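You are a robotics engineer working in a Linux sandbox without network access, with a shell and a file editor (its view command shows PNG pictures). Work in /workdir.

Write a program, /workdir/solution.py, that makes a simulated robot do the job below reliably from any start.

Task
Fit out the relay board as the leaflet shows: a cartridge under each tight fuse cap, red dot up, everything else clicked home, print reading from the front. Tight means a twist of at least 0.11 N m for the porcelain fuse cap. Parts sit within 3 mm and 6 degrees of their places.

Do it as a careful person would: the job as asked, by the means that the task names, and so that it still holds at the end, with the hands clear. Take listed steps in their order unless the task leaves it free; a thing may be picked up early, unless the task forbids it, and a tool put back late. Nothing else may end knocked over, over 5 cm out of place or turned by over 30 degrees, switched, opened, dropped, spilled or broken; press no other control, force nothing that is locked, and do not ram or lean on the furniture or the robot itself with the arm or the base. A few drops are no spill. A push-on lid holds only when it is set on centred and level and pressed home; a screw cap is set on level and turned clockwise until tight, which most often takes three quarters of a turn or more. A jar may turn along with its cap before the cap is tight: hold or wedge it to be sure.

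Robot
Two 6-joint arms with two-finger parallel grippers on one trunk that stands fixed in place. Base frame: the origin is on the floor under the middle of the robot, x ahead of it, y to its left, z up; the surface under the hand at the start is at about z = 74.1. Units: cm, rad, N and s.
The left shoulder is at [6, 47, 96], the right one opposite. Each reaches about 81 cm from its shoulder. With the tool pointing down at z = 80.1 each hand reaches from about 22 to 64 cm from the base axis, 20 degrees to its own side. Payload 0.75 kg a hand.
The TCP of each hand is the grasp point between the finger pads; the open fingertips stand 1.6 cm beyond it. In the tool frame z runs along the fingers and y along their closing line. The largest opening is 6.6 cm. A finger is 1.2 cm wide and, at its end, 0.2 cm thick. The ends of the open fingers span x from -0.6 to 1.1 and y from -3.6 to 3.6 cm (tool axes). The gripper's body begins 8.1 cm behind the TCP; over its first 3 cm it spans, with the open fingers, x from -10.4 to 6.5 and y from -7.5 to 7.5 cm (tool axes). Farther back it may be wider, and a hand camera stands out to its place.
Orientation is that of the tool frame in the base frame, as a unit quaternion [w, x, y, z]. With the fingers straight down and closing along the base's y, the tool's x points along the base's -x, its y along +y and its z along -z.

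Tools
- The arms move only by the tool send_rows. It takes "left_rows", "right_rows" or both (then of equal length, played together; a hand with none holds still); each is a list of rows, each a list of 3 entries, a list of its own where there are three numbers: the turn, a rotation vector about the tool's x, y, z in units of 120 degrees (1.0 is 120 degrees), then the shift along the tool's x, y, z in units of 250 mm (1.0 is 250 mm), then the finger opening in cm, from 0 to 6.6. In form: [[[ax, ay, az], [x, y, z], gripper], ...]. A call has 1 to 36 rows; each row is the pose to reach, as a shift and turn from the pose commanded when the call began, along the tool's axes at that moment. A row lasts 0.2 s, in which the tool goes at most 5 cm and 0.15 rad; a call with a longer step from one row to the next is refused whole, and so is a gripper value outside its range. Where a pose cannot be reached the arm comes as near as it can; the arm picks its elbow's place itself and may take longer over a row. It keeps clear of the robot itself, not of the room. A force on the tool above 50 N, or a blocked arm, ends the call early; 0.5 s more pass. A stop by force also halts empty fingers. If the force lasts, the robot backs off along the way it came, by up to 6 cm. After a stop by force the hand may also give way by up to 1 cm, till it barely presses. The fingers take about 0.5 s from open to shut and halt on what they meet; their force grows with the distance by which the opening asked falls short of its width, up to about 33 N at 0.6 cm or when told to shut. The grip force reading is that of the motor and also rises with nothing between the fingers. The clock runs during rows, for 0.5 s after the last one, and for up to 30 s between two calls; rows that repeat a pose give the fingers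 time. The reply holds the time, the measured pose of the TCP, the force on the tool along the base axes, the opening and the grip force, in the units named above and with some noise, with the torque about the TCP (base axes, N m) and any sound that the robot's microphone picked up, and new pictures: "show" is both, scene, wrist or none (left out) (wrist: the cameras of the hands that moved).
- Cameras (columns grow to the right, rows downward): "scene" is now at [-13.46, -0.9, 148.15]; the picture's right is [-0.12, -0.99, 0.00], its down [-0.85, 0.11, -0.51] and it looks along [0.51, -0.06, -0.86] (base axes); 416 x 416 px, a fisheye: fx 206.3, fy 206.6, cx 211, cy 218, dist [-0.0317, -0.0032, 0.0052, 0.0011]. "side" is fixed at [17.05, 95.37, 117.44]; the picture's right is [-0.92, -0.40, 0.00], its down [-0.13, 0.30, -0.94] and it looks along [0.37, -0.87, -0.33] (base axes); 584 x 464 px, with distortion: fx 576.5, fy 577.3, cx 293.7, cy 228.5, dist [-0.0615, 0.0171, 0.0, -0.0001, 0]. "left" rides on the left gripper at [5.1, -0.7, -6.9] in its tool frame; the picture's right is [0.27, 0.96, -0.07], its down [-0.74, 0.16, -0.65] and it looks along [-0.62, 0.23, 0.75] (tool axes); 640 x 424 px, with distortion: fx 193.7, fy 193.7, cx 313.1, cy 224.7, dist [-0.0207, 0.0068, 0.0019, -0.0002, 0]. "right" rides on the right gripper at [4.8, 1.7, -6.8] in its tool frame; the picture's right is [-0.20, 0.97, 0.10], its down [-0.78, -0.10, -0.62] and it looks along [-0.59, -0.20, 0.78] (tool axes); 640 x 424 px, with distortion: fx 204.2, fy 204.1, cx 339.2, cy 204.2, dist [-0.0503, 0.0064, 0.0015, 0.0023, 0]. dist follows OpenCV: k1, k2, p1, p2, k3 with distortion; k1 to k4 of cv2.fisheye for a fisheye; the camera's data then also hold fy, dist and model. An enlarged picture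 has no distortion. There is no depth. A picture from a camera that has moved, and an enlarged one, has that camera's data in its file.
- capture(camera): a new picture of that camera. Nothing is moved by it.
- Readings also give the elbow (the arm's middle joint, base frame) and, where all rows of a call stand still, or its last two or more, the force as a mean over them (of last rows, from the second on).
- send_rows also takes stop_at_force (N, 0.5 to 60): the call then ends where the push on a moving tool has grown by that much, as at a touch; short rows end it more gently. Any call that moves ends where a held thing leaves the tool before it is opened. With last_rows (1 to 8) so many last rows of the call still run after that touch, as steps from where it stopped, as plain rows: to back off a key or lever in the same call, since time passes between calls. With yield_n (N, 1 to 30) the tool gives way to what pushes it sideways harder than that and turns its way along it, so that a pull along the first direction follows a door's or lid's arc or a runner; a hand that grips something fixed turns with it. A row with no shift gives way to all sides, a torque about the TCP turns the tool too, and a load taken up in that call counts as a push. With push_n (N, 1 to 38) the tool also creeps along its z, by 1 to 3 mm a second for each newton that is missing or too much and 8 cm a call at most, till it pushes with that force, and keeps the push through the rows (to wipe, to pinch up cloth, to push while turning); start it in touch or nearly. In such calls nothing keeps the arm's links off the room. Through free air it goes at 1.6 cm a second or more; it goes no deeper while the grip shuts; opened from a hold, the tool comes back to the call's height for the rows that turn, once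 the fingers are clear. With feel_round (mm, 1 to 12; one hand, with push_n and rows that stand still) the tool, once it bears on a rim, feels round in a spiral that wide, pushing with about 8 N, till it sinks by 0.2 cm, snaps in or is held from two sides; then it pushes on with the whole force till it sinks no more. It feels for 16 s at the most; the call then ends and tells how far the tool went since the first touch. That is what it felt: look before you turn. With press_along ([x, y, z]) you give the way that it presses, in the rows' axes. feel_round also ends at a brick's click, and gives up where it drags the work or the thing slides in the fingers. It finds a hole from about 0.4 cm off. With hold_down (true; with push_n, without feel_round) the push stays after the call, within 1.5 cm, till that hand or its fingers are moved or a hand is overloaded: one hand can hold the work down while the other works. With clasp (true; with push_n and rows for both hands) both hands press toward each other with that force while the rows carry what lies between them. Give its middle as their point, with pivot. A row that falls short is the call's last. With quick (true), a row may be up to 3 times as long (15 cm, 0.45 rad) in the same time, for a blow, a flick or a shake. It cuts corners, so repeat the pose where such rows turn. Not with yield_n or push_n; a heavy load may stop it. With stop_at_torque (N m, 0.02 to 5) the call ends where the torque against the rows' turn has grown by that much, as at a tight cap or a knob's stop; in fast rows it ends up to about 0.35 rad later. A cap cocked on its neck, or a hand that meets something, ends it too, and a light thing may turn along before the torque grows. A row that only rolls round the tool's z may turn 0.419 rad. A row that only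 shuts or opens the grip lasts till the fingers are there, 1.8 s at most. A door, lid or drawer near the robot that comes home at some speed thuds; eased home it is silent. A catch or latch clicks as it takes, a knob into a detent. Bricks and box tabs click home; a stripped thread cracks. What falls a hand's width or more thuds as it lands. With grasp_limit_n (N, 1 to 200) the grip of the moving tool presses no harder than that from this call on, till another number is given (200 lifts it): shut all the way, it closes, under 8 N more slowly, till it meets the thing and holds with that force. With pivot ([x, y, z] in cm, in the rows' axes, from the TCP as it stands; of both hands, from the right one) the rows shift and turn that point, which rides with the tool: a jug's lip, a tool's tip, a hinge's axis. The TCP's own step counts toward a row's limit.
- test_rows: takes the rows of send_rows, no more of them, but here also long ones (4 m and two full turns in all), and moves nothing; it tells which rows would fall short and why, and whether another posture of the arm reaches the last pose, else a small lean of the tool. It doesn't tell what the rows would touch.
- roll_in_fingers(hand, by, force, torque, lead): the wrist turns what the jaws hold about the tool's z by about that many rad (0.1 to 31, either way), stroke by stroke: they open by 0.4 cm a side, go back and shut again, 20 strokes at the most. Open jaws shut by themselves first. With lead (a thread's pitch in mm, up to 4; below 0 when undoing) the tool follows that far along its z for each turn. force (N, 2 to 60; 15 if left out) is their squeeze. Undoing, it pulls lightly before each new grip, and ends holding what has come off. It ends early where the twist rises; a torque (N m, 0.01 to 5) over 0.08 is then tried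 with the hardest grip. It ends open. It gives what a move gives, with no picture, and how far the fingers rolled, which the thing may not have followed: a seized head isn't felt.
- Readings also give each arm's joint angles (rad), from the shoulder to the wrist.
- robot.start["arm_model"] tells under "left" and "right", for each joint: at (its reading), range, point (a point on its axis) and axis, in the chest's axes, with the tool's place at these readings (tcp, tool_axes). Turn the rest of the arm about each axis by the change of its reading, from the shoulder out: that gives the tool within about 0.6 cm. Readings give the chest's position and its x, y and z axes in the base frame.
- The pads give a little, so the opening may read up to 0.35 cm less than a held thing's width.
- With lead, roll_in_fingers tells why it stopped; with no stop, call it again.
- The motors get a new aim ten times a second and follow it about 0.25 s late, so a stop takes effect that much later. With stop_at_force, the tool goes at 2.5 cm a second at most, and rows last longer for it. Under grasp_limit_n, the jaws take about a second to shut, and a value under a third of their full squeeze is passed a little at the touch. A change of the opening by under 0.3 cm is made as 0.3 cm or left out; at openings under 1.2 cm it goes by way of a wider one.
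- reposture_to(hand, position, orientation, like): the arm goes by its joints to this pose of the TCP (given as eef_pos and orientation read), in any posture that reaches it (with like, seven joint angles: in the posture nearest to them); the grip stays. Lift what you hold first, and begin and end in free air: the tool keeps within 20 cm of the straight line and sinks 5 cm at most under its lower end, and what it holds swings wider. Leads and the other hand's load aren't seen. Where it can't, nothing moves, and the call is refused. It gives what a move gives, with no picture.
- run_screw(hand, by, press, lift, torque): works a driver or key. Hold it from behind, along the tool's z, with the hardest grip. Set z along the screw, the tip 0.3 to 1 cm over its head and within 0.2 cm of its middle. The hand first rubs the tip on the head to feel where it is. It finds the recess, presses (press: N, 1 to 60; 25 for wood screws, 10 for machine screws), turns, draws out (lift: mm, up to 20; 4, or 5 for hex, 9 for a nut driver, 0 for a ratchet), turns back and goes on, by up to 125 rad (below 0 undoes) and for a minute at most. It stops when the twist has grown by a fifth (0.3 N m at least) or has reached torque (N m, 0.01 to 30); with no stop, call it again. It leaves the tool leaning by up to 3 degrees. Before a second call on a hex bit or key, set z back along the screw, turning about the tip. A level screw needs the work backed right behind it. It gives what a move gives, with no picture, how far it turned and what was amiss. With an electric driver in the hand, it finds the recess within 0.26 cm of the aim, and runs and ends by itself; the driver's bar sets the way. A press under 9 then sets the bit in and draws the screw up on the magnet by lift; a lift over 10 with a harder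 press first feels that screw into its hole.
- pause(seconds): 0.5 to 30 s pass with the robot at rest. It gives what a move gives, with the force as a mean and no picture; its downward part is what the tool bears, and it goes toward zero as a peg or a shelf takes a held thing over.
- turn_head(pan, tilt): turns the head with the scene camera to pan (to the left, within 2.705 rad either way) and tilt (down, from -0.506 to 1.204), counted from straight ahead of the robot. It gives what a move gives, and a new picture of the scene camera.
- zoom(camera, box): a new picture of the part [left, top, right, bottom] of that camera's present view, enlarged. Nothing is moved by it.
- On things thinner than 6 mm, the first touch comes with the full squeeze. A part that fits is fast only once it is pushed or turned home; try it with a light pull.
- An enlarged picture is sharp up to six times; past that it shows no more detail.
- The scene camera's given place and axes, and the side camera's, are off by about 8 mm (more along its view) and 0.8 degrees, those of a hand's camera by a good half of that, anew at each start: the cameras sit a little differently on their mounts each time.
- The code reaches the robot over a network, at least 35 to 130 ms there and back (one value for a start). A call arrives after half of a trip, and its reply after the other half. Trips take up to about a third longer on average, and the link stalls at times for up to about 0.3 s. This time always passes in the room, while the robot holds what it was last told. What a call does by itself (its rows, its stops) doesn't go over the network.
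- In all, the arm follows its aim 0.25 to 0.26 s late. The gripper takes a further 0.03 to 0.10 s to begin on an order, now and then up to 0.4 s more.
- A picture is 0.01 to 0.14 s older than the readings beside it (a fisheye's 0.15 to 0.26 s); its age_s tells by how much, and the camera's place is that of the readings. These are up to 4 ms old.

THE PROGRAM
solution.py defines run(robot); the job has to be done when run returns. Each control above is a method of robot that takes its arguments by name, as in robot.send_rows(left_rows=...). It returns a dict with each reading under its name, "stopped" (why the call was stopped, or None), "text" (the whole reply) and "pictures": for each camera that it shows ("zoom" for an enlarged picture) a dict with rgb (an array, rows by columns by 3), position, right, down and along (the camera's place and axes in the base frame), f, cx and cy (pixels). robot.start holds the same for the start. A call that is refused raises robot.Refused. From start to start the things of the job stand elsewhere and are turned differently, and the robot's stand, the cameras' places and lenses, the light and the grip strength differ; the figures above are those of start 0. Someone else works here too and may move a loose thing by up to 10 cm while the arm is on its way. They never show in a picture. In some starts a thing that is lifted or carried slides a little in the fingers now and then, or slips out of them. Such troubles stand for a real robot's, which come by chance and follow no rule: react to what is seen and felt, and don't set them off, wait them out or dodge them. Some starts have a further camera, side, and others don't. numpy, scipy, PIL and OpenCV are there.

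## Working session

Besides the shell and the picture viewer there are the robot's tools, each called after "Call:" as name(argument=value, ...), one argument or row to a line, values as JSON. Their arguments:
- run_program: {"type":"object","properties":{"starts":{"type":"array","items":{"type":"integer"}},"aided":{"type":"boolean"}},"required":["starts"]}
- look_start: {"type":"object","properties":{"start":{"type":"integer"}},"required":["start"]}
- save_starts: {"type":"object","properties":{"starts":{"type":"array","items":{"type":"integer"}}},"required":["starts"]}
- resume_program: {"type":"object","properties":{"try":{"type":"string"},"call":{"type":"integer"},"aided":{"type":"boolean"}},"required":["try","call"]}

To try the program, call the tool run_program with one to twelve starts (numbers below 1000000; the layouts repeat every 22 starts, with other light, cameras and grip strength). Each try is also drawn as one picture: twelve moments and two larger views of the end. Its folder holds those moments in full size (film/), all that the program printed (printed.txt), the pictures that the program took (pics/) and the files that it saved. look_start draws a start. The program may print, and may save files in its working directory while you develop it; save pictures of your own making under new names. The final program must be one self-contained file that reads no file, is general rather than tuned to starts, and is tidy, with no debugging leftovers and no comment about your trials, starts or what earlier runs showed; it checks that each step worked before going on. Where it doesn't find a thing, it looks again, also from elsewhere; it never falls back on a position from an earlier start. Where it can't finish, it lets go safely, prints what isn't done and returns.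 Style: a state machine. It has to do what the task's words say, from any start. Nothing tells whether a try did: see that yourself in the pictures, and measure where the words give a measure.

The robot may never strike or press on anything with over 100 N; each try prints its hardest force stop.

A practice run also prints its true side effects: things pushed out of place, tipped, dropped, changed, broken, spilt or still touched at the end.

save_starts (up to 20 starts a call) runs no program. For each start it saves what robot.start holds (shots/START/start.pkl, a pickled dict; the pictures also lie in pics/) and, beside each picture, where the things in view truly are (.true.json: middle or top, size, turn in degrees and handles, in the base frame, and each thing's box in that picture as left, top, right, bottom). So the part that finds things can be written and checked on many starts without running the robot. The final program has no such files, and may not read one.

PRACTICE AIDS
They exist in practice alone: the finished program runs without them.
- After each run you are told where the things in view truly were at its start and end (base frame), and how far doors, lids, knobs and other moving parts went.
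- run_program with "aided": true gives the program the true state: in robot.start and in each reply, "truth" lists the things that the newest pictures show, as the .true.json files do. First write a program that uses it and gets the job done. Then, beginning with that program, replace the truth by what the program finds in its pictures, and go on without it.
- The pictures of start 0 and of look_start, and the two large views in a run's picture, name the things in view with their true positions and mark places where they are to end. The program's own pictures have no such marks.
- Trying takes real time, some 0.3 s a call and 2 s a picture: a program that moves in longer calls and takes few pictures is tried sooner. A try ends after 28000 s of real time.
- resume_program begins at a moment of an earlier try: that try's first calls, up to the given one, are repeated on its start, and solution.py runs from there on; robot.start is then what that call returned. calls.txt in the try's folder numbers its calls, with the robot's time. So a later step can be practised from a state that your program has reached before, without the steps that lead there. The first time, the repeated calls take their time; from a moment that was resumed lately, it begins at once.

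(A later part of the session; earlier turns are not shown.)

```bash
cd /workdir && grep -n "fell short\|does not get to its place\|^class \|^def \|    def " solution.py | head -260
```

```text
36:def pose(shift=(0, 0, 0), turn=(0, 0, 0)):
44:def shift(x=0.0, y=0.0, z=0.0):
48:def turn(x=0.0, y=0.0, z=0.0):
52:def to_vector(matrix):
57:def from_vector(vector):
61:def apply(matrix, points):
65:def unit(vectors):
69:def yaw_of(matrix):
73:def lean_of(matrix):
77:def spread(shifts, turns, about=np.eye(4)):
89:def rect(width, depth, z):
93:def disc(radius, z, corners=24):
99:def lattice(low, high, step):
106:class Shape:
109:    def __init__(self):
112:    def loft(self, rings, colours, at=(0, 0)):
133:    def solid(self, low, high, is_round=False):
138:    def box(self, width, depth, low, high, colour, at=(0, 0), bevel=0.0):
144:    def lettering(self, width, height, place):
149:    def hull(self, size=1.0):
152:    def level(self, place):
156:    def turned(self, place, x=0.0, y=0.0, z=0.0):
160:    def both_ways(self, place):
164:    def finish(self, scale=1.0):
208:def add_screws(shape, at, pitch, y, z, radius, colour=STEEL):
213:def add_collar(shape, at, width, depth, low, high, rim, wall, floor, colour):
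220:def board_shape():
267:def cartridge_shape():
276:def cap_shape():
287:def relay_shape(colour):
302:def timer_shape():
316:def contact_block_shape():
329:def terminal_shape(poles, colour):
342:def cover_shape():
352:def block(width, depth, height):
365:def fingers_shape(opening):
380:class View:
383:    def __init__(self, rgb, focal, centre, camera, usual_mat=MAT):
388:    def of(cls, picture, usual_mat=MAT):
392:    def project(self, points):
395:    def pixels(self, points):
398:    def grid(self):
401:    def rays(self, pixels):
405:    def onto(self, pixels, point):
410:    def towards(self, point, density, radius):
421:    def inside(self, pixels, margin=0):
424:    def reduced(self, factor):
430:    def mat_colour(self):
438:    def exposure(self):
442:    def off_mat(self):
448:def from_above(views, table, density=4):
461:def best_view(views, point):
465:def camera_pose(picture):
470:def sample(image, pixels):
474:def clip_near(polygon):
485:class Drawing:
488:    def __init__(self, view, things):
526:class Clues:
529:    def __init__(self, view, points, normals, found):
532:    def misses(self, place):
537:    def slopes(self, place):
546:class Outline:
549:    def __init__(self, view, shape, place, others=(), step=5.0):
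569:        def beside(image, distance):
583:    def search(self, place, reach):
607:def adjust(clues, place, guess, doubt, widths):
620:def match_patches(view, shape, place, guess, doubt, others, half, reach):
642:def tint(colour):
646:def likeness_map(view, shape, place, ignore, backdrop):
673:def close_up(view, point, density, radius, others):
680:def locate(view, shape, place, reach, yaws, others=(), density=8.0, most=1):
696:def fit_edges(views, shape, place, guess, doubt, others=(), reaches=(10, 4)):
707:def slide_to_ends(view, shape, place, others):
722:    def merit(middle):
745:class Setback(Exception):
749:def between(start, goal, share):
754:def rows_between(start, goal):
760:def zoom_box(picture, middle, half_height):
768:class Arm:
771:    def __init__(self, robot, name):
781:    def chain(self, angles):
790:    def forward(self, joints):
793:    def wrist(self, tool):
797:    def backward(self, tool):
811:    def within_reach(self, tool, spare=0.02):
816:    def jacobian(self, point):
820:    def play(self, joints):
824:    def tool(self):
827:    def read(self, reply):
836:    def lose_aim(self):
839:    def find_aim(self):
848:    def send(self, aims, **options):
863:                raise Setback(reply["stopped"] or "the arm fell short")
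866:    def follow(self, path, speed=0.7, free=True):
886:    def reach(self, tool):
892:    def line(self, start, goal):
897:    def move(self, goal, speed=0.3, free=True):
900:    def error(self, goal, tip):
905:    def nudge(self, step):
912:    def settle(self, goal, tip, sideways=0.05, upwards=0.35, tries=20):
930:        raise Setback("the hand does not get to its place")
933:    def has_snapped(self):
936:    def grip(self, opening, **options):
940:    def push(self, tool, tip, force):
949:    def look(self, point=None, radius=None):
963:    def fingers(self):
970:class Hold:
980:class Kind:
994:    def is_slender(self):
998:    def handicap(self):
1003:    def is_round(self):
1007:    def spins(self):
1010:    def yaws(self, place, step):
1014:    def attitudes(self):
1024:    def rests(self):
1032:def by_faces(width, depth, *heights, along=(0,), cost=0):
1038:def by_corners(width, depth, height):
1044:def kit():
1066:class Part:
1073:    def thing(self):
1077:    def middle(self):
1081:    def has_fallen(self):
1084:    def is_near(self, place):
1095:def recognise(view, kind, place, reach, others):
1101:    def match(guess, reaches):
1112:def identify(views, kind, points, others, table):
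1114:    def weighed(score, place):
1117:    def leads(matches, count):
1142:def right_way_up(views, shape, place, others):
1144:    def likeness(view, guess):
1152:def confirm(views, shape, guess, others, freedom=1.0):
1164:def redness(view, place, shape):
1172:def dot_on_top(view, place, part):
1182:def covered(view, things):
1187:class Obstacles:
1190:    def __init__(self, things, table, mishaps=()):
1196:    def distances(self, points, which=np.s_[:]):
1201:    def clearance(self, points, enough=3.0):
1208:def outside(a, b):
1213:class Bench:
1216:    def __init__(self):
1223:    def resize(self, scale):
1229:    def table(self):
1232:    def on_board(self, seat, height):
1235:    def off_board(self, point):
1239:    def above_table(self, shape, place):
1243:    def things(self, without=None):
1246:    def scene(self, without=None):
1249:    def find_board(self, view):
1265:    def sight_fingers(self, arm):
1276:    def sight_board(self, arm):
1290:    def calibrate(self):
1296:        def softened(miss):
1299:        def misfit(values):
1318:    def find_parts(self, views, kind, spots, leads, others):
1320:        def is_new(place):
1335:    def has_room(self, kind, place):
1339:    def forget(self, part):
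1343:    def take_stock(self, views):
1364:    def changes(self):
1376:    def unexpected_area(self, view, point, radius, fingers):
1385:    def open_seats(self, kind):
1388:    def loose(self, kind):
1391:    def missing(self, kind):
1394:    def map_clutter(self):
1412:    def obstacles(self, without=None):
1415:    def anchor(self, views):
1428:def hand_pose(point, yaw, tilt=0):
1445:def finger_points(opening):
1453:def body_points(arm):
1458:class Grasp:
1466:    def opening(self):
1470:    def direction(self):
1475:class Move:
1485:    def start(self):
1489:def cheapest(moves):
1494:def grasps_of(holds, tilts, arms, scale, tilt_cost=1):
1504:def side_grasps(kind, tilts, arms, scale):
1516:def end_grasps(kind, arms):
1523:def strain(arm, tool, opening, obstacles):
1540:def rate(grasp, kind, place, obstacles):
1546:def ranked(grasps, ratings):
1551:def best_picks(part, grasps, obstacles):
1555:def askew_picks(part, arms, obstacles):
1575:def suited(picks, kind, rest):
1586:def move_to(spot, part, picks, obstacles):
1594:def stroke_range(grasp, place, obstacles):
1602:def free_spots(kind, rests, obstacles):
1613:def detours(part, picks, sequels, rest, obstacles):
1621:def tippings(part, picks, sequels, obstacles):
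1633:def plan_drag(arms, part, obstacles):
1657:def plan_righting(bench, arms, part):
1682:def plan_clearing(bench, arms, part):
1697:def plan_move(bench, arms, part, seat):
1721:def plan_look(arms, point, distance, obstacles, views=()):
1732:def route(arm, goal, obstacles, load=np.zeros((0, 3))):
1758:class Head:
1761:    def __init__(self, robot):
1764:    def turn(self):
1768:    def look(self, point, radius):
1777:class Job:
1780:    def __init__(self, robot):
1789:    def run(self, state):
1799:    def park(self, arm):
1804:    def travel(self, arm, goal):
1815:    def surroundings(self, part=None):
1818:    def look_at(self, point, radius, views=()):
1827:    def scan(self, kind, origin):
1836:    def examine(self, kind, areas, expected=None):
1857:    def is_holding(self):
1862:    def measure_hold(self):
1882:    def measure_board(self):
1890:    def tool_for(self, height):
1894:    def height(self):
1899:    def entry(self):
1905:    def stiff(self):
1909:    def is_in_socket(self):
1913:    def bring(self, height):
1920:    def open_round(self, tool):
1927:    def shut(self, force):
1934:    def push(self, force):
1937:    def open_seats(self):
1942:    def wake(self):
1949:    def find_board(self):
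1957:    def calibrate(self):
1968:    def survey(self):
1977:    def search(self):
1985:    def choose(self):
2007:    def doubt(self):
2014:    def inspect(self):
2044:    def look_again(self):
2050:    def drag(self):
2060:    def take(self):
2072:    def carry(self):
2077:    def set_down(self):
2084:    def put_aside(self):
2095:    def align(self):
2107:    def insert(self):
2118:    def fasten(self):
2122:    def press(self):
2137:    def straighten(self):
2142:    def screw(self):
2152:        def tool(yaw, angle):
2155:        def sweep(yaws, angles):
2175:    def release(self):
2186:    def verify(self):
2206:    def recover(self):
2228:    def let_go(self):
2234:    def finish(self):
2239:    def report(self):
2246:def run(robot):
```

```bash
cd /workdir && sed -n 740,968p solution.py && sed -n 1520,1555p solution.py && sed -n 1695,1940p solution.py
```

```text
PLAY = np.array([[-0.2, 0.05, -0.25, -0.2, -0.25, -0.3], [0.2, 1.15, 1.15, 0.2, 0.4, 0.3]]) * DEG
PLAY_WITH_REACH = np.outer([0.3, 1.2], [0, 1, 0, 0, 0, 0]) * DEG
OPEN = 6.6


class Setback(Exception):
    """A step did not work."""


def between(start, goal, share):
    """The pose part of the way from one pose to another."""
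    return start @ from_vector(share * to_vector(inv(start) @ goal))


def rows_between(start, goal):
    """How many rows of the longest kind the way between two poses takes."""
    step = to_vector(inv(start) @ goal)
    return max(norm(step[:3]) / 4.5, norm(step[3:]) / 0.135)


def zoom_box(picture, middle, half_height):
    """A box of the picture's own proportions, moved to lie inside it."""
    size = np.array(np.shape(picture["rgb"])[1::-1])
    half = size * np.clip(half_height / size[1], 1 / 12, 0.499)
    middle = np.clip(middle, half, size - half)
    return np.r_[middle - half, middle + half].tolist()


class Arm:
    """One arm. Its `joints` are the motors' readings; `offsets`, `lean` and `eye` turn them into true poses."""

    def __init__(self, robot, name):
        self.robot, self.name, self.side = robot, name, 1 if name == "left" else -1
        self.shoulder = SHOULDER * [1, self.side, 1]
        self.lens = robot.start["pictures"][name]
        self.offsets, self.lean, self.trim = np.zeros(6), np.eye(4), np.zeros((2, 6))
        self.opening, self.sounds, self.mat_colour = OPEN, "", MAT
        self.read(robot.start)
        self.eye = self.told_eye = inv(self.tool) @ camera_pose(self.lens)
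        self.lose_aim()

    def chain(self, angles):
        """The tool's pose at these angles, and a point on each joint's axis and its direction."""
        place, points, axes = pose(self.shoulder), [], []
        for angle, axis, link in zip(angles, JOINT_AXES, LINKS):
            points.append(place[:3, 3])
            axes.append(place[:3, axis])
            place = place @ pose(turn=np.eye(3)[axis] * angle) @ link
        return place, np.array(points), np.array(axes)

    def forward(self, joints):
        return self.lean @ self.chain(joints + self.offsets)[0]

    def wrist(self, tool):
        """Where the wrist is, from the shoulder."""
        return apply(inv(self.lean) @ tool, (0, 0, -HAND)) - self.shoulder

    def backward(self, tool):
        """The joints for a pose of the tool, or None if it is out of reach."""
        x, y, z = self.wrist(tool)
        distance = norm((x, y, z))
        if not 15 < distance < STRETCH:
            return None
        bend = np.arccos((distance ** 2 - UPPER_ARM ** 2 - FOREARM ** 2) / (2 * UPPER_ARM * FOREARM))
        upper = np.arctan2(np.hypot(x, y), z) - np.arctan2(FOREARM * np.sin(bend), UPPER_ARM + FOREARM * np.cos(bend))
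        wrist = turn(y=-upper - bend) @ turn(z=-np.arctan2(y, x)) @ inv(self.lean) @ tool
        joints = np.array([np.arctan2(y, x), upper - UPPER_ARM_BEND, bend + UPPER_ARM_BEND,
                           np.arctan2(wrist[1, 2], wrist[0, 2]), lean_of(wrist),
                           np.arctan2(wrist[2, 1], -wrist[2, 0])]) - self.offsets
        return joints if ((joints > JOINT_RANGE[0]) & (joints < JOINT_RANGE[1])).all() else None

    def within_reach(self, tool, spare=0.02):
        """The pose, drawn towards the shoulder as far as the arm needs."""
        wrist = self.wrist(tool)
        return shift(*unit(wrist) * min(STRETCH - spare - norm(wrist), 0)) @ tool

    def jacobian(self, point):
        _, points, axes = self.chain(self.joints + self.offsets)
        return np.c_[np.cross(axes, point - points), axes].T

    def play(self, joints):
        return PLAY + PLAY_WITH_REACH * np.sin(joints[1] + UPPER_ARM_BEND) + self.trim

    @property
    def tool(self):
        return self.forward(self.joints)

    def read(self, reply):
        self.angles = list(reply[self.name + "_joint angles"])
        self.joints = np.delete(self.angles, 2) * np.where(np.equal(JOINT_AXES, 2), -self.side, 1)
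        rounding = reply[self.name + "_eef_pos"] - self.chain(self.joints)[0][:3, 3]
        self.joints += np.linalg.pinv(self.jacobian(self.tool[:3, 3])[:3], 0.2) @ rounding
        self.width = reply[self.name + "_grip_width"]
        self.force = np.array(reply.get(self.name + "_mean force", reply[self.name + "_wrist_force"]))
        self.torque = np.array(reply[self.name + "_torque"])

    def lose_aim(self):
        self.aim, self.aim_known = self.joints.copy(), False

    def find_aim(self):
        """Rows count from the commanded pose, which only this move in free air makes known."""
        aim = self.joints - self.play(self.joints).mean(0)
        place = self.chain(aim)[0]
        x, y, z, w = Rotation.from_matrix(place[:3, :3]).as_quat().tolist()
        self.read(self.robot.reposture_to(hand=self.name, position=place[:3, 3].tolist(), orientation=[w, x, y, z],
                                          like=self.angles))
        self.aim, self.aim_known = aim, True

    def send(self, aims, **options):
        """Commands these aims of the joints, one after the other."""
        steps = [self.aim]
        for aim in aims:
            count = int(rows_between(self.chain(steps[-1])[0], self.chain(aim)[0])) + 1
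            steps += list(np.linspace(steps[-1], aim, count + 1)[1:])
        for batch in np.array_split(steps[1:], (len(steps) + 34) // 36):
            start = inv(self.chain(self.aim)[0])
            moves = [to_vector(start @ self.chain(aim)[0]) for aim in batch]
            rows = [[(move[3:] / (120 * DEG)).tolist(), (move[:3] / 25).tolist(), self.opening] for move in moves]
            reply = self.robot.send_rows(**{self.name + "_rows": rows}, **options)
            self.read(reply)
            self.sounds += reply["text"]
            if reply["stopped"] or "out of reach" in reply["text"] and (batch != self.aim).any():
                self.lose_aim()
                raise Setback(reply["stopped"] or "the arm fell short")
            self.aim = batch[-1]

    def follow(self, path, speed=0.7, free=True):
        """Takes the joints along a path, aiming past it by their play; in free air that play is learnt."""
        path = np.array([self.joints, *path])
        tools = [self.forward(joints) for joints in path]
        marks = np.cumsum([0] + [rows_between(*pair) + 1e-6 for pair in zip(tools, tools[1:])])
        left = np.cumsum(np.minimum(0.04 * 2.0 ** np.minimum(np.arange(int(marks[-1] / speed) + 6), 6), speed))
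        stations = marks[-1] - np.r_[left[left < marks[-1]][::-1], 0]
        points = np.stack([np.interp(stations, marks, column) for column in path.T], 1)
        aims, reached = [self.aim], self.joints
        for joints in points:
            rising, falling = joints > reached + 0.03 * DEG, joints < reached - 0.03 * DEG
            up, down = joints - self.play(joints)
            aims.append(np.where(rising, up, np.where(falling, down, aims[-1])))
            reached = np.where(rising | falling, joints, reached)
        self.send(aims[1:])
        if free:
            pulled = np.abs(aims[-1] - [up, down]) < 0.04 * DEG
            lesson = np.clip(0.15 * (self.joints - reached), -0.05 * DEG, 0.05 * DEG)
            self.trim = np.clip(self.trim + pulled * lesson, -0.5 * DEG, 0.5 * DEG)

    def reach(self, tool):
        joints = self.backward(self.within_reach(tool))
        if joints is None:
            raise Setback("a pose is out of reach")
        return joints

    def line(self, start, goal):
        """Joints along the straight way between two poses."""
        shares = np.linspace(0, 1, int(3 * rows_between(start, goal)) + 2)[1:]
        return [self.reach(between(start, goal, share)) for share in shares]

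    def move(self, goal, speed=0.3, free=True):
        self.follow(self.line(self.tool, goal), speed, free)

    def error(self, goal, tip):
        """The shift of a point of the tool, and the turn, that are still missing."""
        tool = self.tool
        return np.r_[apply(goal, tip) - apply(tool, tip), to_vector(goal @ inv(tool))[3:]]

    def nudge(self, step):
        """A step of all joints. Where one is stuck, repeating the step draws on it harder, within bounds."""
        up, down = self.joints + step - self.play(self.joints)
        aim = np.clip(self.aim + step / 2, down - 0.7 * DEG, up + 0.7 * DEG)
        rising, falling = step > 0.05 * DEG, step < -0.05 * DEG
        self.send([np.select([rising, falling], [np.maximum(aim, up), np.minimum(aim, down)], aim)])

    def settle(self, goal, tip, sideways=0.05, upwards=0.35, tries=20):
        """Works off what is left of the way. Shoulder and elbow stick and slip, so small steps go to the wrist."""
        weights = 1 / np.r_[0.03, 0.03, 0.5, np.full(3, DEG)]
        ease = np.array([0.05, 0, 0, 1, 1, 1]) * DEG
        for leeway in np.maximum(np.linspace(-1, 2.5, tries), 1):
            error = self.error(goal, tip)
            if norm(error[:3]) > 0.8:
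                self.move(goal)
            elif max(norm(error[:2]) / 0.5, abs(error[2]) / upwards, norm(error[3:]) / (1.6 * DEG)) > leeway:
                self.nudge(self.reach(goal) - self.joints)
            elif norm(error[:2]) > sideways * leeway:
                slopes = self.jacobian(apply(goal, tip)) * weights[:, None] * ease
                step = ease * np.linalg.solve(slopes.T @ slopes + np.eye(6), slopes.T @ (error * weights))
                up, down = self.joints + step - self.play(self.joints)
                self.send([np.clip(self.aim + 0.6 * step, down - 0.7 * DEG, up + 0.7 * DEG)])
            else:
                return
        self.lose_aim()
        raise Setback("the hand does not get to its place")

    @property
    def has_snapped(self):
        return self.sounds.rfind("snap") > self.sounds.rfind("pop")

    def grip(self, opening, **options):
        self.opening = float(np.clip(opening, 0, OPEN))
        self.send([self.aim] * 3, **options)

    def push(self, tool, tip, force):
        """Aims past a pose by as much as makes a point of the tool press down with this force, if the shoulder can."""
        levers = self.jacobian(apply(tool, tip))[2] / -100
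        joints = self.reach(tool)
        up, down = self.play(joints)
        force = min(force, (JOINT_RANGE[1] - joints + up)[1] * STIFFNESS[1] / levers[1])
        aim = joints + force * levers / STIFFNESS - (up + down + (up - down) * np.tanh(2 * (force + 1) * levers)) / 2
        self.send([*np.linspace(self.aim, aim, 4 + int(norm(aim - self.aim) / 0.03))[1:], aim, aim])

    def look(self, point=None, radius=None):
        """The hand camera's picture: all of it, or `radius` cm around a point."""
        camera = self.tool @ self.eye
        middle, half = np.array([self.lens["cx"], self.lens["cy"]]), np.inf
        if point is not None:
            x, y, z = apply(inv(camera), point)
            density = self.lens["f"] / max(z, NEAR)
            middle, half = middle + np.array([x, y]) * density, radius * density
        reply = self.robot.zoom(camera=self.name, box=zoom_box(self.lens, middle, half))
        view = View.of(reply["pictures"]["zoom"], self.mat_colour)
        self.mat_colour = view.mat_colour
        view.camera = camera @ inv(self.chain(self.joints)[0] @ self.told_eye) @ view.camera
        return view

    def fingers(self):
        return fingers_shape(self.width), self.tool


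# --------------------------------------------------------------------------- the bench

            for arm, roll, side in itertools.product(arms, range(0, 360, 15), (-1, 1))]


def strain(arm, tool, opening, obstacles):
    """How awkward a pose of the hand is, by reach and by room; infinite where it cannot be taken."""
    if abs(tool[2, 1]) > 0.7 or tool[2, 2] > 0 or opening > OPEN:
        return np.inf
    joints, stretch = arm.backward(tool), norm(arm.wrist(tool))
    if joints is None or stretch > STRETCH - 0.5 or arm.backward(arm.within_reach(tool @ shift(z=-HOVER))) is None:
        return np.inf
    margin = min(np.abs(joints - JOINT_RANGE).min(), joints[4] - LEAST_WRIST_BEND)
    fingers = obstacles.clearance(apply(tool, finger_points(round(opening, 1))), 1.0)
    body = obstacles.clearance(apply(tool, body_points(arm)), 1.8) if fingers > 0.1 else 0
    if body < 0.3 or margin < 0.035:
        return np.inf
    excesses = [(stretch - 55.5) / 2, (0.2 - margin) / 0.12, (0.9 - fingers) / 0.4, (1.8 - body) / 0.7]
    excesses += [2 - norm((tool - mishap) / (0.3, 0.3, 0.3, 1.2)) for mishap in obstacles.mishaps]
    return (np.maximum(excesses, 0) ** 2).sum()


def rate(grasp, kind, place, obstacles):
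    """The strain of a grasp on a part at some pose, and the turn of the part's symmetry that it is least at."""
    strains = [strain(grasp.arm, place @ spin @ grasp.pose, grasp.opening, obstacles) for spin in kind.spins]
    return min(strains), kind.spins[np.argmin(strains)]


def ranked(grasps, ratings):
    """(cost, grasp, spin) of rated grasps, the best first."""
    return sorted(((grasp.cost + cost, grasp, spin) for grasp, (cost, spin) in zip(grasps, ratings)), key=first)


def best_picks(part, grasps, obstacles):
    return ranked(grasps, [rate(grasp, part.kind, part.place, obstacles) for grasp in grasps])


def askew_picks(part, arms, obstacles):


def plan_move(bench, arms, part, seat):
    """The best next move of a part: to its seat, or to a spot from which it can be taken anew."""
    if part.has_fallen:
        return plan_righting(bench, arms, part)
    kind, obstacles, home = part.kind, bench.obstacles(part), bench.on_board(seat, part.kind.home)
    grasps = grasps_of(kind.holds, range(-70, 71, 5), arms, bench.scale)
    picks = [rate(grasp, kind, part.place, obstacles) for grasp in grasps]
    if kind.fastening == "thread":
        ends = [(cost, turn(z=start)) for cost, start, _ in (stroke_range(grasp, home, obstacles) for grasp in grasps)]
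    else:
        ends = [rate(grasp, kind, home, obstacles) for grasp in grasps]
    is_in_seat = norm((part.place - home)[:2, 3]) < 0.5
    if kind.is_round and is_in_seat:
        picks = [(cost, turn(z=yaw_of(inv(part.place) @ home)) @ spin) for cost, spin in ends]
    moves = [Move(part, grasp, pick[1], home @ end[1], grasp.cost + pick[0] / 2 + end[0], "fit")
             for grasp, pick, end in zip(grasps, picks, ends)]
    picks, ends = ranked(grasps, picks)[:16], ranked(grasps, ends)[:6]
    if picks[0][0] > (4.5 if kind.is_slender else 30) and not is_in_seat and (drag := plan_drag(arms, part, obstacles)):
        return drag
    if min(move.cost for move in moves) > DETOUR + ends[0][0] + picks[0][0] / 2 and not is_in_seat:
        moves += detours(part, picks, ends, np.eye(4), obstacles)
    return cheapest(moves)


def plan_look(arms, point, distance, obstacles, views=()):
    """The cost, the arm and the tool's pose for a look at a point from above, from another side than some views."""
    options, sides = [], [unit(view.camera[:3, 3] - point) for view in views]
    for arm, yaw, tilt in itertools.product(arms, range(0, 360, 20), range(-60, 46, 15)):
        tool = hand_pose(point, yaw, tilt) @ pose(-apply(arm.eye, distance * unit(np.array([0, -0.3, 1]))))
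        side = unit((tool @ arm.eye)[:3, 3] - point)
        cost = 6 * (1 - side[2]) + sum(8 * max(1 - norm(side - other), 0) ** 2 for other in sides)
        options.append((cost + strain(arm, tool, OPEN, obstacles) / 2, arm, tool))
    return min(options, key=first)


def route(arm, goal, obstacles, load=np.zeros((0, 3))):
    """Joints that take the hand, and the points of its load, up, across and down to a pose."""
    points = np.r_[body_points(arm), finger_points(round(max(arm.width, arm.opening), 1)), load]
    routes = []
    for level in obstacles.table + np.arange(10, 30, 3):
        start, end = (arm.within_reach(shift(z=max(level - tool[2, 3], 0)) @ tool) for tool in (arm.tool, goal))
        up, down = arm.line(arm.tool, start), arm.line(end, goal)
        across = np.linspace(up[-1], down[0], int(4 * rows_between(start, end)) + 2)
        room = min(obstacles.clearance(apply(arm.forward(joints), points)) for joints in across)
        routes.append((room, [*up, *across, *down]))
        if room > 2.0:
            break
    return max(routes, key=first)[1]


# --------------------------------------------------------------------------- the job

HEAD_POSES = [(0.1, 0.85), (-0.25, 0.95), (0.45, 0.75)]
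# Where a hand looks at the board from: towards its own side, away, up, then yaw and tilt.
VIEWPOINTS = [(8, -14, 16, 0, 10), (-2, -10, 13, 50, 20), (16, 0, 12, 85, 10), (4, 0, 13, 30, 30),
              (8, -16, 12, -35, 0), (2, -12, 13, 0, 45)]
ATTEMPTS, SEARCHES, SETBACKS = 14, 2, 30
FULL_GRIP, TWISTING_GRIPS = 200, (14, 18, 24, 200)
TIGHT = 0.11


class Head:
    """The scene camera."""

    def __init__(self, robot):
        self.robot, self.poses, self.picture, self.mat_colour = robot, itertools.cycle(HEAD_POSES), None, MAT

    def turn(self):
        pan, tilt = next(self.poses)
        self.picture = self.robot.turn_head(pan=pan, tilt=tilt)["pictures"]["scene"]

    def look(self, point, radius):
        picture, seen = self.picture, apply(inv(camera_pose(self.picture)), point)
        middle = unit(seen[:2]) * np.arctan2(norm(seen[:2]), seen[2]) * picture["f"] + (picture["cx"], picture["cy"])
        box = zoom_box(picture, middle, radius * picture["f"] / norm(seen))
        view = View.of(self.robot.zoom(camera="scene", box=box)["pictures"]["zoom"], self.mat_colour)
        self.mat_colour = view.mat_colour
        return view


class Job:
    """The state machine. A state is a method that returns the next state; a `Setback` leads to `recover`."""

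    def __init__(self, robot):
        self.robot, self.bench, self.head = robot, Bench(), Head(robot)
        self.arms = [Arm(robot, name) for name in ("left", "right")]
        self.attempts, self.searches = collections.Counter(), collections.Counter()
        self.arm, self.setbacks = self.arms[0], 0
        self.wanted = self.seat = self.move = self.origin = None
        self.hold = None  # the pose of the part in the tool's axes
        self.correction, self.tries, self.is_fast, self.has_rechecked = np.eye(4), 0, False, False

    def run(self, state):
        while state:
            try:
                state = state()
            except (Setback, self.robot.Refused, ValueError, cv2.error) as trouble:
                print("Setback:", trouble)
                state = self.recover

    # ----- shared steps

    def park(self, arm):
        rest = hand_pose((28, 60 * arm.side, 106), 25 * arm.side)
        if norm(arm.error(rest, PAD)[:3]) > 5:
            arm.follow(route(arm, rest, self.bench.obstacles()))

    def travel(self, arm, goal):
        for other in self.arms:
            if other is not arm:
                self.park(other)
        self.arm = arm
        if self.hold is None:
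            arm.follow(route(arm, goal, self.bench.obstacles()))
        else:
            load = apply(self.hold, self.move.part.kind.shape.hull())
            arm.follow(route(arm, goal, self.bench.obstacles(self.move.part), load), 0.55)

    def surroundings(self, part=None):
        return [self.arm.fingers(), *self.bench.scene(part)]

    def look_at(self, point, radius, views=()):
        """Some views of a point, and one more from a hand if one can get there."""
        cost, arm, tool = plan_look(self.arms, point, 18 + radius / 2, self.bench.obstacles(), views)
        if np.isinf(cost):
            return views
        arm.opening = OPEN
        self.travel(arm, tool)
        return [*views, arm.look(point, radius)]

    def scan(self, kind, origin):
        """Looks over the whole bench, from a point outwards: the areas in which a missing part seems to lie."""
        bench = self.bench
        for cell in sorted((np.r_[cell, bench.table] for cell in CELLS), key=lambda cell: norm(cell - origin)):
            views, spots = self.look_at(cell, CELL_RADIUS + 5), [pose(cell) @ rest for rest in kind.rests()]
            for score, place in bench.find_parts(views, kind, spots, 10, self.surroundings())[:1] if views else ():
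                if score > LIKELY + kind.handicap:
                    yield [apply(place, kind.shape.middle)]

    def examine(self, kind, areas, expected=None):
        """Looks for a part at some areas, from three sides each, till it is certain; says whether it is found."""
        bench, matches = self.bench, [(0, None)]
        for points in areas:
            middle, views = np.mean(points, 0), [best_view(bench.tiles, points[0])]
            for _ in range(2):
                views = self.look_at(middle, norm(points[0] - middle) + SEARCH_RADIUS + kind.shape.radius, views)
            matches.append(identify(views, kind, points, [TRUNK, *bench.scene()], bench.table))
            if expected and norm(middle - expected.middle) < SEARCH_RADIUS:
                matches.append(confirm(views, kind.shape, expected.place, bench.scene(), 0.25))
            if max(matches, key=first)[0] > CERTAIN + kind.handicap:
                break
        score, place = max(matches, key=first)
        if score < LIKELY + kind.handicap:
            return False
        place = bench.above_table(kind.shape, place)
        has_stayed = expected and any(expected.is_near(place @ spin) for spin in kind.spins)
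        bench.parts.append(Part(kind, place, examinations=expected.examinations + 1 if has_stayed else 1))
        bench.map_clutter()
        return True

    def is_holding(self):
        if self.hold is None or self.arm.opening > 0:
            return False
        return -0.5 < self.arm.width - self.move.grasp.width < (0.3 if self.move.purpose == "fit" else 0.8)

    def measure_hold(self):
        """Finds how the part sits in the fingers: as before, or slid down and swung about the pads."""
        arm, part, shape = self.arm, self.move.part, self.move.part.kind.shape
        if not self.is_holding():
            raise Setback(f"the {part.kind.name} is not in the fingers")
        guess, pads = arm.tool @ self.hold, inv(self.hold) @ pose(PAD)
        view, others = arm.look(apply(guess, shape.middle), shape.radius + 1), self.surroundings(part)
        view = view if part.kind.is_slender else view.reduced(2)
        kept = fit_edges([view], shape, guess, guess, spread(0.03, (0.15, 0.3, 0.3), pads), others, (6, 3))
        doubt = spread((0.4, 0.03, 0.4), (0.3, 8, 0.3), pads)
        fits = [fit_edges([view], shape, guess, guess, doubt, others, (24, 12, 6, 3))]
        if kept[1] < 0.45:
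            slides = [shift(z=-drop) @ guess @ pads @ turn(y=swing * DEG) @ inv(pads)
                      for drop, swing in itertools.product((0.1, 0.4, 0.8), (-14, -7, 0, 7, 14))]
            fits += [fit_edges([view], shape, slide, guess, doubt, others, (10, 5, 3)) for slide in slides]
        slid = max(fits, key=second)
        part.place, share = slid if slid[1] > kept[1] + 0.12 else kept
        self.hold = inv(arm.tool) @ part.place
        return share

    def measure_board(self):
        """The correction that takes the board to where this hand's camera sees it now."""
        bench, view = self.bench, self.arm.look()
        doubt = spread(0.25, 0.8, inv(bench.board) @ self.arm.tool)
        others = [self.arm.fingers(), *bench.things()]
        place, share = fit_edges([view], bench.board_shape, bench.board, bench.board, doubt, others, (8, 3))
        return place @ inv(bench.board) if share > 0.35 else np.eye(4)

    def tool_for(self, height):
        """The tool's pose that holds the part this far over its goal."""
        return shift(z=height) @ self.correction @ self.move.goal @ inv(self.hold)

    def height(self):
        """How far the held part is over its goal."""
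        return -self.arm.error(self.tool_for(0), self.hold[:3, 3])[2]

    @property
    def entry(self):
        """How far over its goal the part meets its socket."""
        kind = self.move.part.kind
        return (kind.entry - kind.home) * self.bench.scale * (self.move.purpose == "fit")

    @property
    def stiff(self):
        """How far over its goal the part may come to a stand when it is well in its socket."""
        return self.move.part.kind.stiff * self.bench.scale

    def is_in_socket(self):
        miss = self.arm.error(self.tool_for(0), self.hold[:3, 3])
        return self.move.purpose == "fit" and norm(miss[:2]) < 0.5 and -miss[2] < self.stiff + 0.2

    def bring(self, height):
        """Takes the part to a height over its goal; what it has to go sideways, it goes at the higher end."""
        arm, goal, rise = self.arm, self.tool_for(height), height - self.height()
        corner = shift(z=rise) @ arm.tool if rise > 0 else shift(z=-rise) @ goal
        arm.follow(arm.line(arm.tool, corner) + arm.line(corner, goal), 0.3)
        arm.settle(goal, self.hold[:3, 3], 0.15)

    def open_round(self, tool):
        """Opens the fingers as far from the part as there is room beside it."""
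        width, obstacles = self.move.grasp.width + self.move.grasp.slack, self.bench.obstacles(self.move.part)
        gaps = [(obstacles.clearance(apply(tool, finger_points(round(width + 2 * gap, 1))), gap) + 0.2 * gap, gap)
                for gap in np.linspace(FINGER_ROOM, 1, 5)]
        self.arm.grip(width + 2 * max(gaps)[1])

    def shut(self, force):
        for _ in range(2):
            self.arm.grip(0, grasp_limit_n=force)
            if self.is_holding():
                return
        raise Setback(f"the {self.move.part.kind.name} is not between the fingers")

    def push(self, force):
        self.arm.push(self.tool_for(self.height()), self.hold[:3, 3], force)

    def open_seats(self):
        return [(kind, seat) for kind in self.bench.kinds for seat in self.bench.open_seats(kind)]

    # ----- states
```

```bash
cd /workdir && cat dev/dbg.py && cat dev/lg.sh && python - <<'E'
import json,glob
print(open('runs/048_start85/pics/020_zoom.json').read()[:600])
t={int(l.split()[0]):l.split()[1] for l in open('runs/048_start85/calls.txt')}
for f in sorted(glob.glob('runs/048_start85/pics/*.json'),key=lambda f:int(f.split('/')[-1].split('_')[0])):
    n,c=f.split('/')[-1][:-5].split('_')[:2]
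    if c in('left','right') and int(n)>500:
        j=json.load(open(f));print(n,t.get(int(n)),c,[round(x,1) for x in j.get('position')],[round(x,2) for x in j.get('along')])
E
```

```text
# ---- dev layer
import pickle,time,re,traceback
np.set_printoptions(precision=2,suppress=True,linewidth=170)
LIMIT=7500;LOG=[];SNAP=[];_t0=time.time()
def log(*a):
    LOG.append(' '.join(('%.2f'%x if isinstance(x,(float,np.floating)) else str(x)) for x in a));open('log.txt','a').write(LOG[-1]+'\n')
def v6(T): return '['+' '.join('%.1f'%x for x in to_vector(T)*np.repeat([10,1/DEG],3))+']'
class Spy:
    def __init__(s,r): s.r=r;s.start=r.start;s.Refused=r.Refused;s.n=0;s.truth=r.start.get('truth');s.clock=0;s.last=None
    def __getattr__(s,k):
        def f(**kw):
            o=getattr(s.r,k)(**kw);s.n+=1;s.clock=o.get('clock',s.clock);s.last=o
            if o.get('truth'): s.truth=o['truth']
            x=[l for l in o['text'].split('\n') if l.strip() and not re.match(r'(clock|left_|right_|chest|head pan|\w+ joints allow|stops so far)',l)]
            if x and k not in('zoom','turn_head'): log('   #%d %s:'%(s.n,k),' | '.join(x)[:300])
            return o
        return f
def _run(self,state):
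    while state:
        m=self.move;log('#%d t%.0f r%.0f %s'%(self.robot.n,self.robot.clock,time.time()-_t0,state.__name__),*((m.part.kind.name,m.purpose,m.grasp.arm.name,'cost',m.cost,'tilt %.0f'%(np.arcsin(-m.grasp.pose[2,0])/DEG),m.part.place[:2,3]) if state.__name__=='inspect' else ()))
        STATES[self.robot.n]=dump(self,state)
        if time.time()-_t0>LIMIT: log('TIME LIMIT');break
        try: state=state()
        except (Setback,self.robot.Refused) as e: log('SETBACK',e);state=self.recover
        except Exception: log(traceback.format_exc());print(LOG[-1]);break
    pickle.dump(SNAP,open('snap.pkl','wb'));pickle.dump(STATES,open('states.pkl','wb'))
Job.run=_run
def pack(v): return (cv2.imencode('.jpg',v.rgb.astype(np.uint8),[1,97])[1],v.focal,v.centre,v.camera)
def wrapm(cls,name):
    def d(f):
        old=getattr(cls,name)
        def g(self,*a,**k): return f(self,lambda:old(self,*a,**k),*a)
        g.__name__=name;setattr(cls,name,g)
    return d
@wrapm(Arm,'look')
def _(s,go,*a):
    v=go();j=JOB[0];b=j.bench
    SNAP.append(dict(n=s.robot.n,view=pack(v),tool=s.tool,width=s.width,board=b.board,scale=b.scale,hold=j.hold,cur=b.parts.index(j.move.part) if j.move and j.move.part in b.parts else None,parts=[(b.kinds.index(p.kind),p.place,p.seat) for p in b.parts],truth=s.robot.truth));return v
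@wrapm(Job,'survey')
def _(s,go):
    r=go();b=s.bench;STATES[-1]=pack(b.bare_map);log(' missing',[(k.name,b.missing(k)) for k in b.kinds if b.missing(k)])
    SNAP.append(dict(n=s.robot.n,tiles=[pack(v) for v in b.tiles],board=b.board,scale=b.scale,parts=[(b.kinds.index(p.kind),p.place,p.seat) for p in b.parts]));return r
@wrapm(Job,'calibrate')
def _(s,go):
    r=go();b=s.bench;log(' board',to_vector(b.board)*[1,1,1,0,0,1/DEG],'%.3f'%b.scale,len(b.board_sightings),len(b.finger_sightings))
    for a in s.arms: log(' ',a.offsets/DEG,v6(inv(a.told_eye)@a.eye),to_vector(a.lean)[3:5]/DEG,[(apply(a.eye,x)-PAD).round(2) for q,x in b.finger_sightings if q is a])
    return r
@wrapm(Job,'measure_hold')
def _(s,go):
    h=s.hold;r=go();log('  hold',v6(inv(h)@s.hold),*s.fits,'w',s.arm.width,s.move.grasp.width);return r
@wrapm(Job,'measure_board')
def _(s,go):
    r=go();log('  board',v6(inv(s.move.goal)@r@s.move.goal),s.board_share);return r
@wrapm(Job,'bring')
def _(s,go,h):
    go();log('  bring',h,'at',s.height(),s.arm.error(s.tool_for(0),s.hold[:3,3])[:2]*10,'F',s.arm.force)
@wrapm(Arm,'push')
def _(s,go,T,tip,f):
    go();j=JOB[0];log('  push',f,'h',j.height() if j.hold is not None else s.tool[2,3],s.error(T,tip)*np.repeat([10,1/DEG],3),'F',s.force)
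@wrapm(Job,'verify')
def _(s,go):
    r=go();log('  VERDICT',s.move.part.kind.name,'ok' if s.move.part.seat else 'BAD',*s.verdict);return r
@wrapm(Job,'screw')
def _(s,go):
    r=go();log('  TWIST',*s.twists);return r
_rec=recognise
def recognise(v,k,P,reach,o):
    r=_rec(v,k,P,reach,o)
    if reach==2: log('  seen',r[0],v6(inv(P)@r[1]),'lean %.0f'%(lean_of(r[1])/DEG))
    return r
_con=confirm
def confirm(v,sh,P,o,f=1.):
    r=_con(v,sh,P,o,f)
    if f<1: log('  seen',r[0],v6(inv(P)@r[1]),'sure, lean %.0f'%(lean_of(r[1])/DEG))
    return r
_id=identify
def identify(V,k,p,*a):
    r=_id(V,k,p,*a);j=JOB[0];b=j.bench;log('  ident',r[0],k.name,np.mean(p,0),apply(r[1],k.shape.middle),'lean %.0f'%(lean_of(r[1])/DEG))
    SNAP.append(dict(n=j.robot.n,tiles=[pack(v) for v in V],fingers=0,points=p,point=np.mean(p,0),kind=b.kinds.index(k),t=None,found=r,board=b.board,scale=b.scale,parts=[(b.kinds.index(q.kind),q.place,q.seat) for q in b.parts]));return r
_red=redness
def redness(*a):
    r=_red(*a);log('  red',r);return r
JOB=[];STATES={};RESUME=None
def enc(j,x):
    if isinstance(x,Arm): return ('@arm',j.arms.index(x))
    if isinstance(x,Kind): return ('@kind',j.bench.kinds.index(x))
    if isinstance(x,Part) and x in j.bench.parts: return ('@part',j.bench.parts.index(x))
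    if dataclasses.is_dataclass(x): return ('@data',type(x).__name__,enc(j,vars(x)))
    if isinstance(x,dict): return type(x)({enc(j,k):enc(j,v) for k,v in x.items()})
    if isinstance(x,(list,tuple,set)): return type(x)(enc(j,v) for v in x)
    return x
def dec(j,x):
    if isinstance(x,tuple) and x and isinstance(x[0],str) and x[0][:1]=='@':
        return globals()[x[1]](**dec(j,x[2])) if x[0]=='@data' else {'@arm':j.arms,'@kind':j.bench.kinds,'@part':j.bench.parts}[x[0]][x[1]]
    if isinstance(x,dict): return type(x)({dec(j,k):dec(j,v) for k,v in x.items()})
    if isinstance(x,(list,tuple,set)): return type(x)(dec(j,v) for v in x)
    return x
def dump(j,state):
    f=lambda o,skip:enc(j,{k:v for k,v in vars(o).items() if k not in skip.split()})
    return pickle.dumps(dict(state=state.__name__,parts=[f(p,'') for p in j.bench.parts],job=f(j,'robot bench head arms views first_views'),arms=[f(a,'robot lens sounds') for a in j.arms],bench=f(j.bench,'kinds parts board_shape first_map bare_map map clutter tiles'),clutter=[(tuple(s.high-s.low),P) for s,P in j.bench.clutter]))
def restore(j,data,first):
    d=pickle.loads(data);j.bench.parts=[Part(*dec(j,p).values()) for p in d['parts']]
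    for o,x in zip([j,j.bench,*j.arms],[d['job'],d['bench'],*d['arms']]): vars(o).update(dec(j,x))
    j.bench.resize(j.bench.scale);j.bench.clutter=[(block(*s),P) for s,P in d.get('clutter',())]
    if first: j.bench.map=j.bench.bare_map=View(cv2.imdecode(first[0],1),*first[1:]);STATES[-1]=first
    return getattr(j,d['state'],j.choose)
def run(robot):
    robot=Spy(robot)
    if RESUME: robot.start=dict(robot.start,pictures={n:robot.capture(camera=n)['pictures'][n] for n in('left','right')})
    j=Job(robot);JOB.append(j);state=j.wake
    if RESUME:
        j.robot.n+=RESUME[0];state=restore(j,*pickle.loads(RESUME[1]));j.head.turn();j.bench.tiles=[j.head.look((x,y,j.bench.table),10) for x in(62,36) for y in(42,24,6,-12,-30)] if state!=j.survey else None
    j.run(state)
#!/bin/bash
# lg.sh RUN FROM TO [width]
awk -v a=$2 -v b=$3 '/^#/{n=substr($1,2)+0} n>=a && n<=b' /workdir/runs/$1/log.txt | grep -vE " (choose|fasten)$" | sed -E 's/ t[0-9]+ r[0-9]+//; s/  +/ /g; s/(hold \[[^]]*\] [0-9.]+ [0-9.]+) \[[^]]*\]/\1/' | cut -c1-${4:-130}
{"position": [47.6, 34.21, 92.85], "right": [0.8408, 0.5374, -0.065], "down": [0.4458, -0.6193, 0.6463], "along": [0.3071, -0.5724, -0.7603], "f": 234.8, "cx": 288.7, "cy": 207.6, "age_s": 0.03}
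```

```bash
cd /workdir && python dev/build.py && cmp solution.py tmp/final_048.py && echo "sources match final" && python dev/build.py dev/dbg.py && wc -l solution.py
```

```text
sources match final
2367 solution.py
```

Call:
run_program(
  starts=[85],
)

```text
start 85: the program ran to its end; ended at 1560 s after 974 calls; force stops 0; side effects: none; picture: runs/049_start85/film.png
truly, at the start (base frame, cm): fuse cartridge middle [57.4, 34.5, 76.1], turned -106.0 degrees; fuse cartridge middle [50.4, 40.7, 76.1], turned -81.0 degrees; fuse cartridge middle [45.8, 40.0, 76.1], turned -73.0 degrees; porcelain fuse cap middle [62.0, 32.9, 75.7], turned -70.0 degrees; porcelain fuse cap middle [61.5, 39.6, 75.7], turned -32.0 degrees; porcelain fuse cap middle [58.5, 50.1, 75.7], turned 7.0 degrees; blue plug-in relay middle [32.4, 31.1, 75.7], turned -47.0 degrees; orange plug-in relay middle [40.4, 37.9, 75.7], turned -82.0 degrees; orange plug-in relay middle [48.1, 33.0, 75.7], turned -85.0 degrees; blue plug-in relay middle [35.1, 35.3, 75.7], turned -97.0 degrees; plug-in timer middle [37.4, -13.9, 77.0], turned -93.0 degrees; plug-in timer middle [40.2, -26.2, 77.0], turned -104.0 degrees; auxiliary contact block middle [50.6, -11.8, 75.4], turned -59.0 degrees; green terminal block middle [37.3, 46.7, 75.1], turned -65.0 degrees; orange terminal block middle [53.2, 44.0, 75.1], turned -81.0 degrees; duct cover middle [58.7, -15.9, 74.2], turned -70.0 degrees
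truly, at the end (base frame, cm): fuse cartridge middle [60.4, 13.7, 78.3], turned -162.0 degrees; fuse cartridge middle [59.7, 19.9, 78.2], turned -103.0 degrees; fuse cartridge middle [58.9, 26.1, 78.3], turned -100.0 degrees; porcelain fuse cap middle [60.4, 13.7, 79.3], turned 44.0 degrees; porcelain fuse cap middle [59.7, 19.9, 79.3], turned 37.0 degrees; porcelain fuse cap middle [58.9, 26.1, 79.3], turned 91.0 degrees; blue plug-in relay middle [50.1, 25.1, 78.0], turned -83.0 degrees; orange plug-in relay middle [50.8, 19.5, 78.0], turned -83.0 degrees; orange plug-in relay middle [51.5, 13.9, 78.0], turned -83.0 degrees; blue plug-in relay middle [52.1, 8.3, 78.0], turned -83.0 degrees; plug-in timer middle [53.3, -1.3, 79.3], turned -83.0 degrees; plug-in timer middle [62.1, -0.3, 79.3], turned -83.0 degrees; auxiliary contact block middle [61.2, 7.0, 83.1], turned -83.0 degrees; green terminal block middle [40.3, 18.6, 76.8], turned -83.0 degrees; orange terminal block middle [42.2, 3.1, 76.8], turned -83.0 degrees; duct cover middle [44.5, 18.6, 77.4], turned -83.0 degrees
The relay board is fitted out.
```

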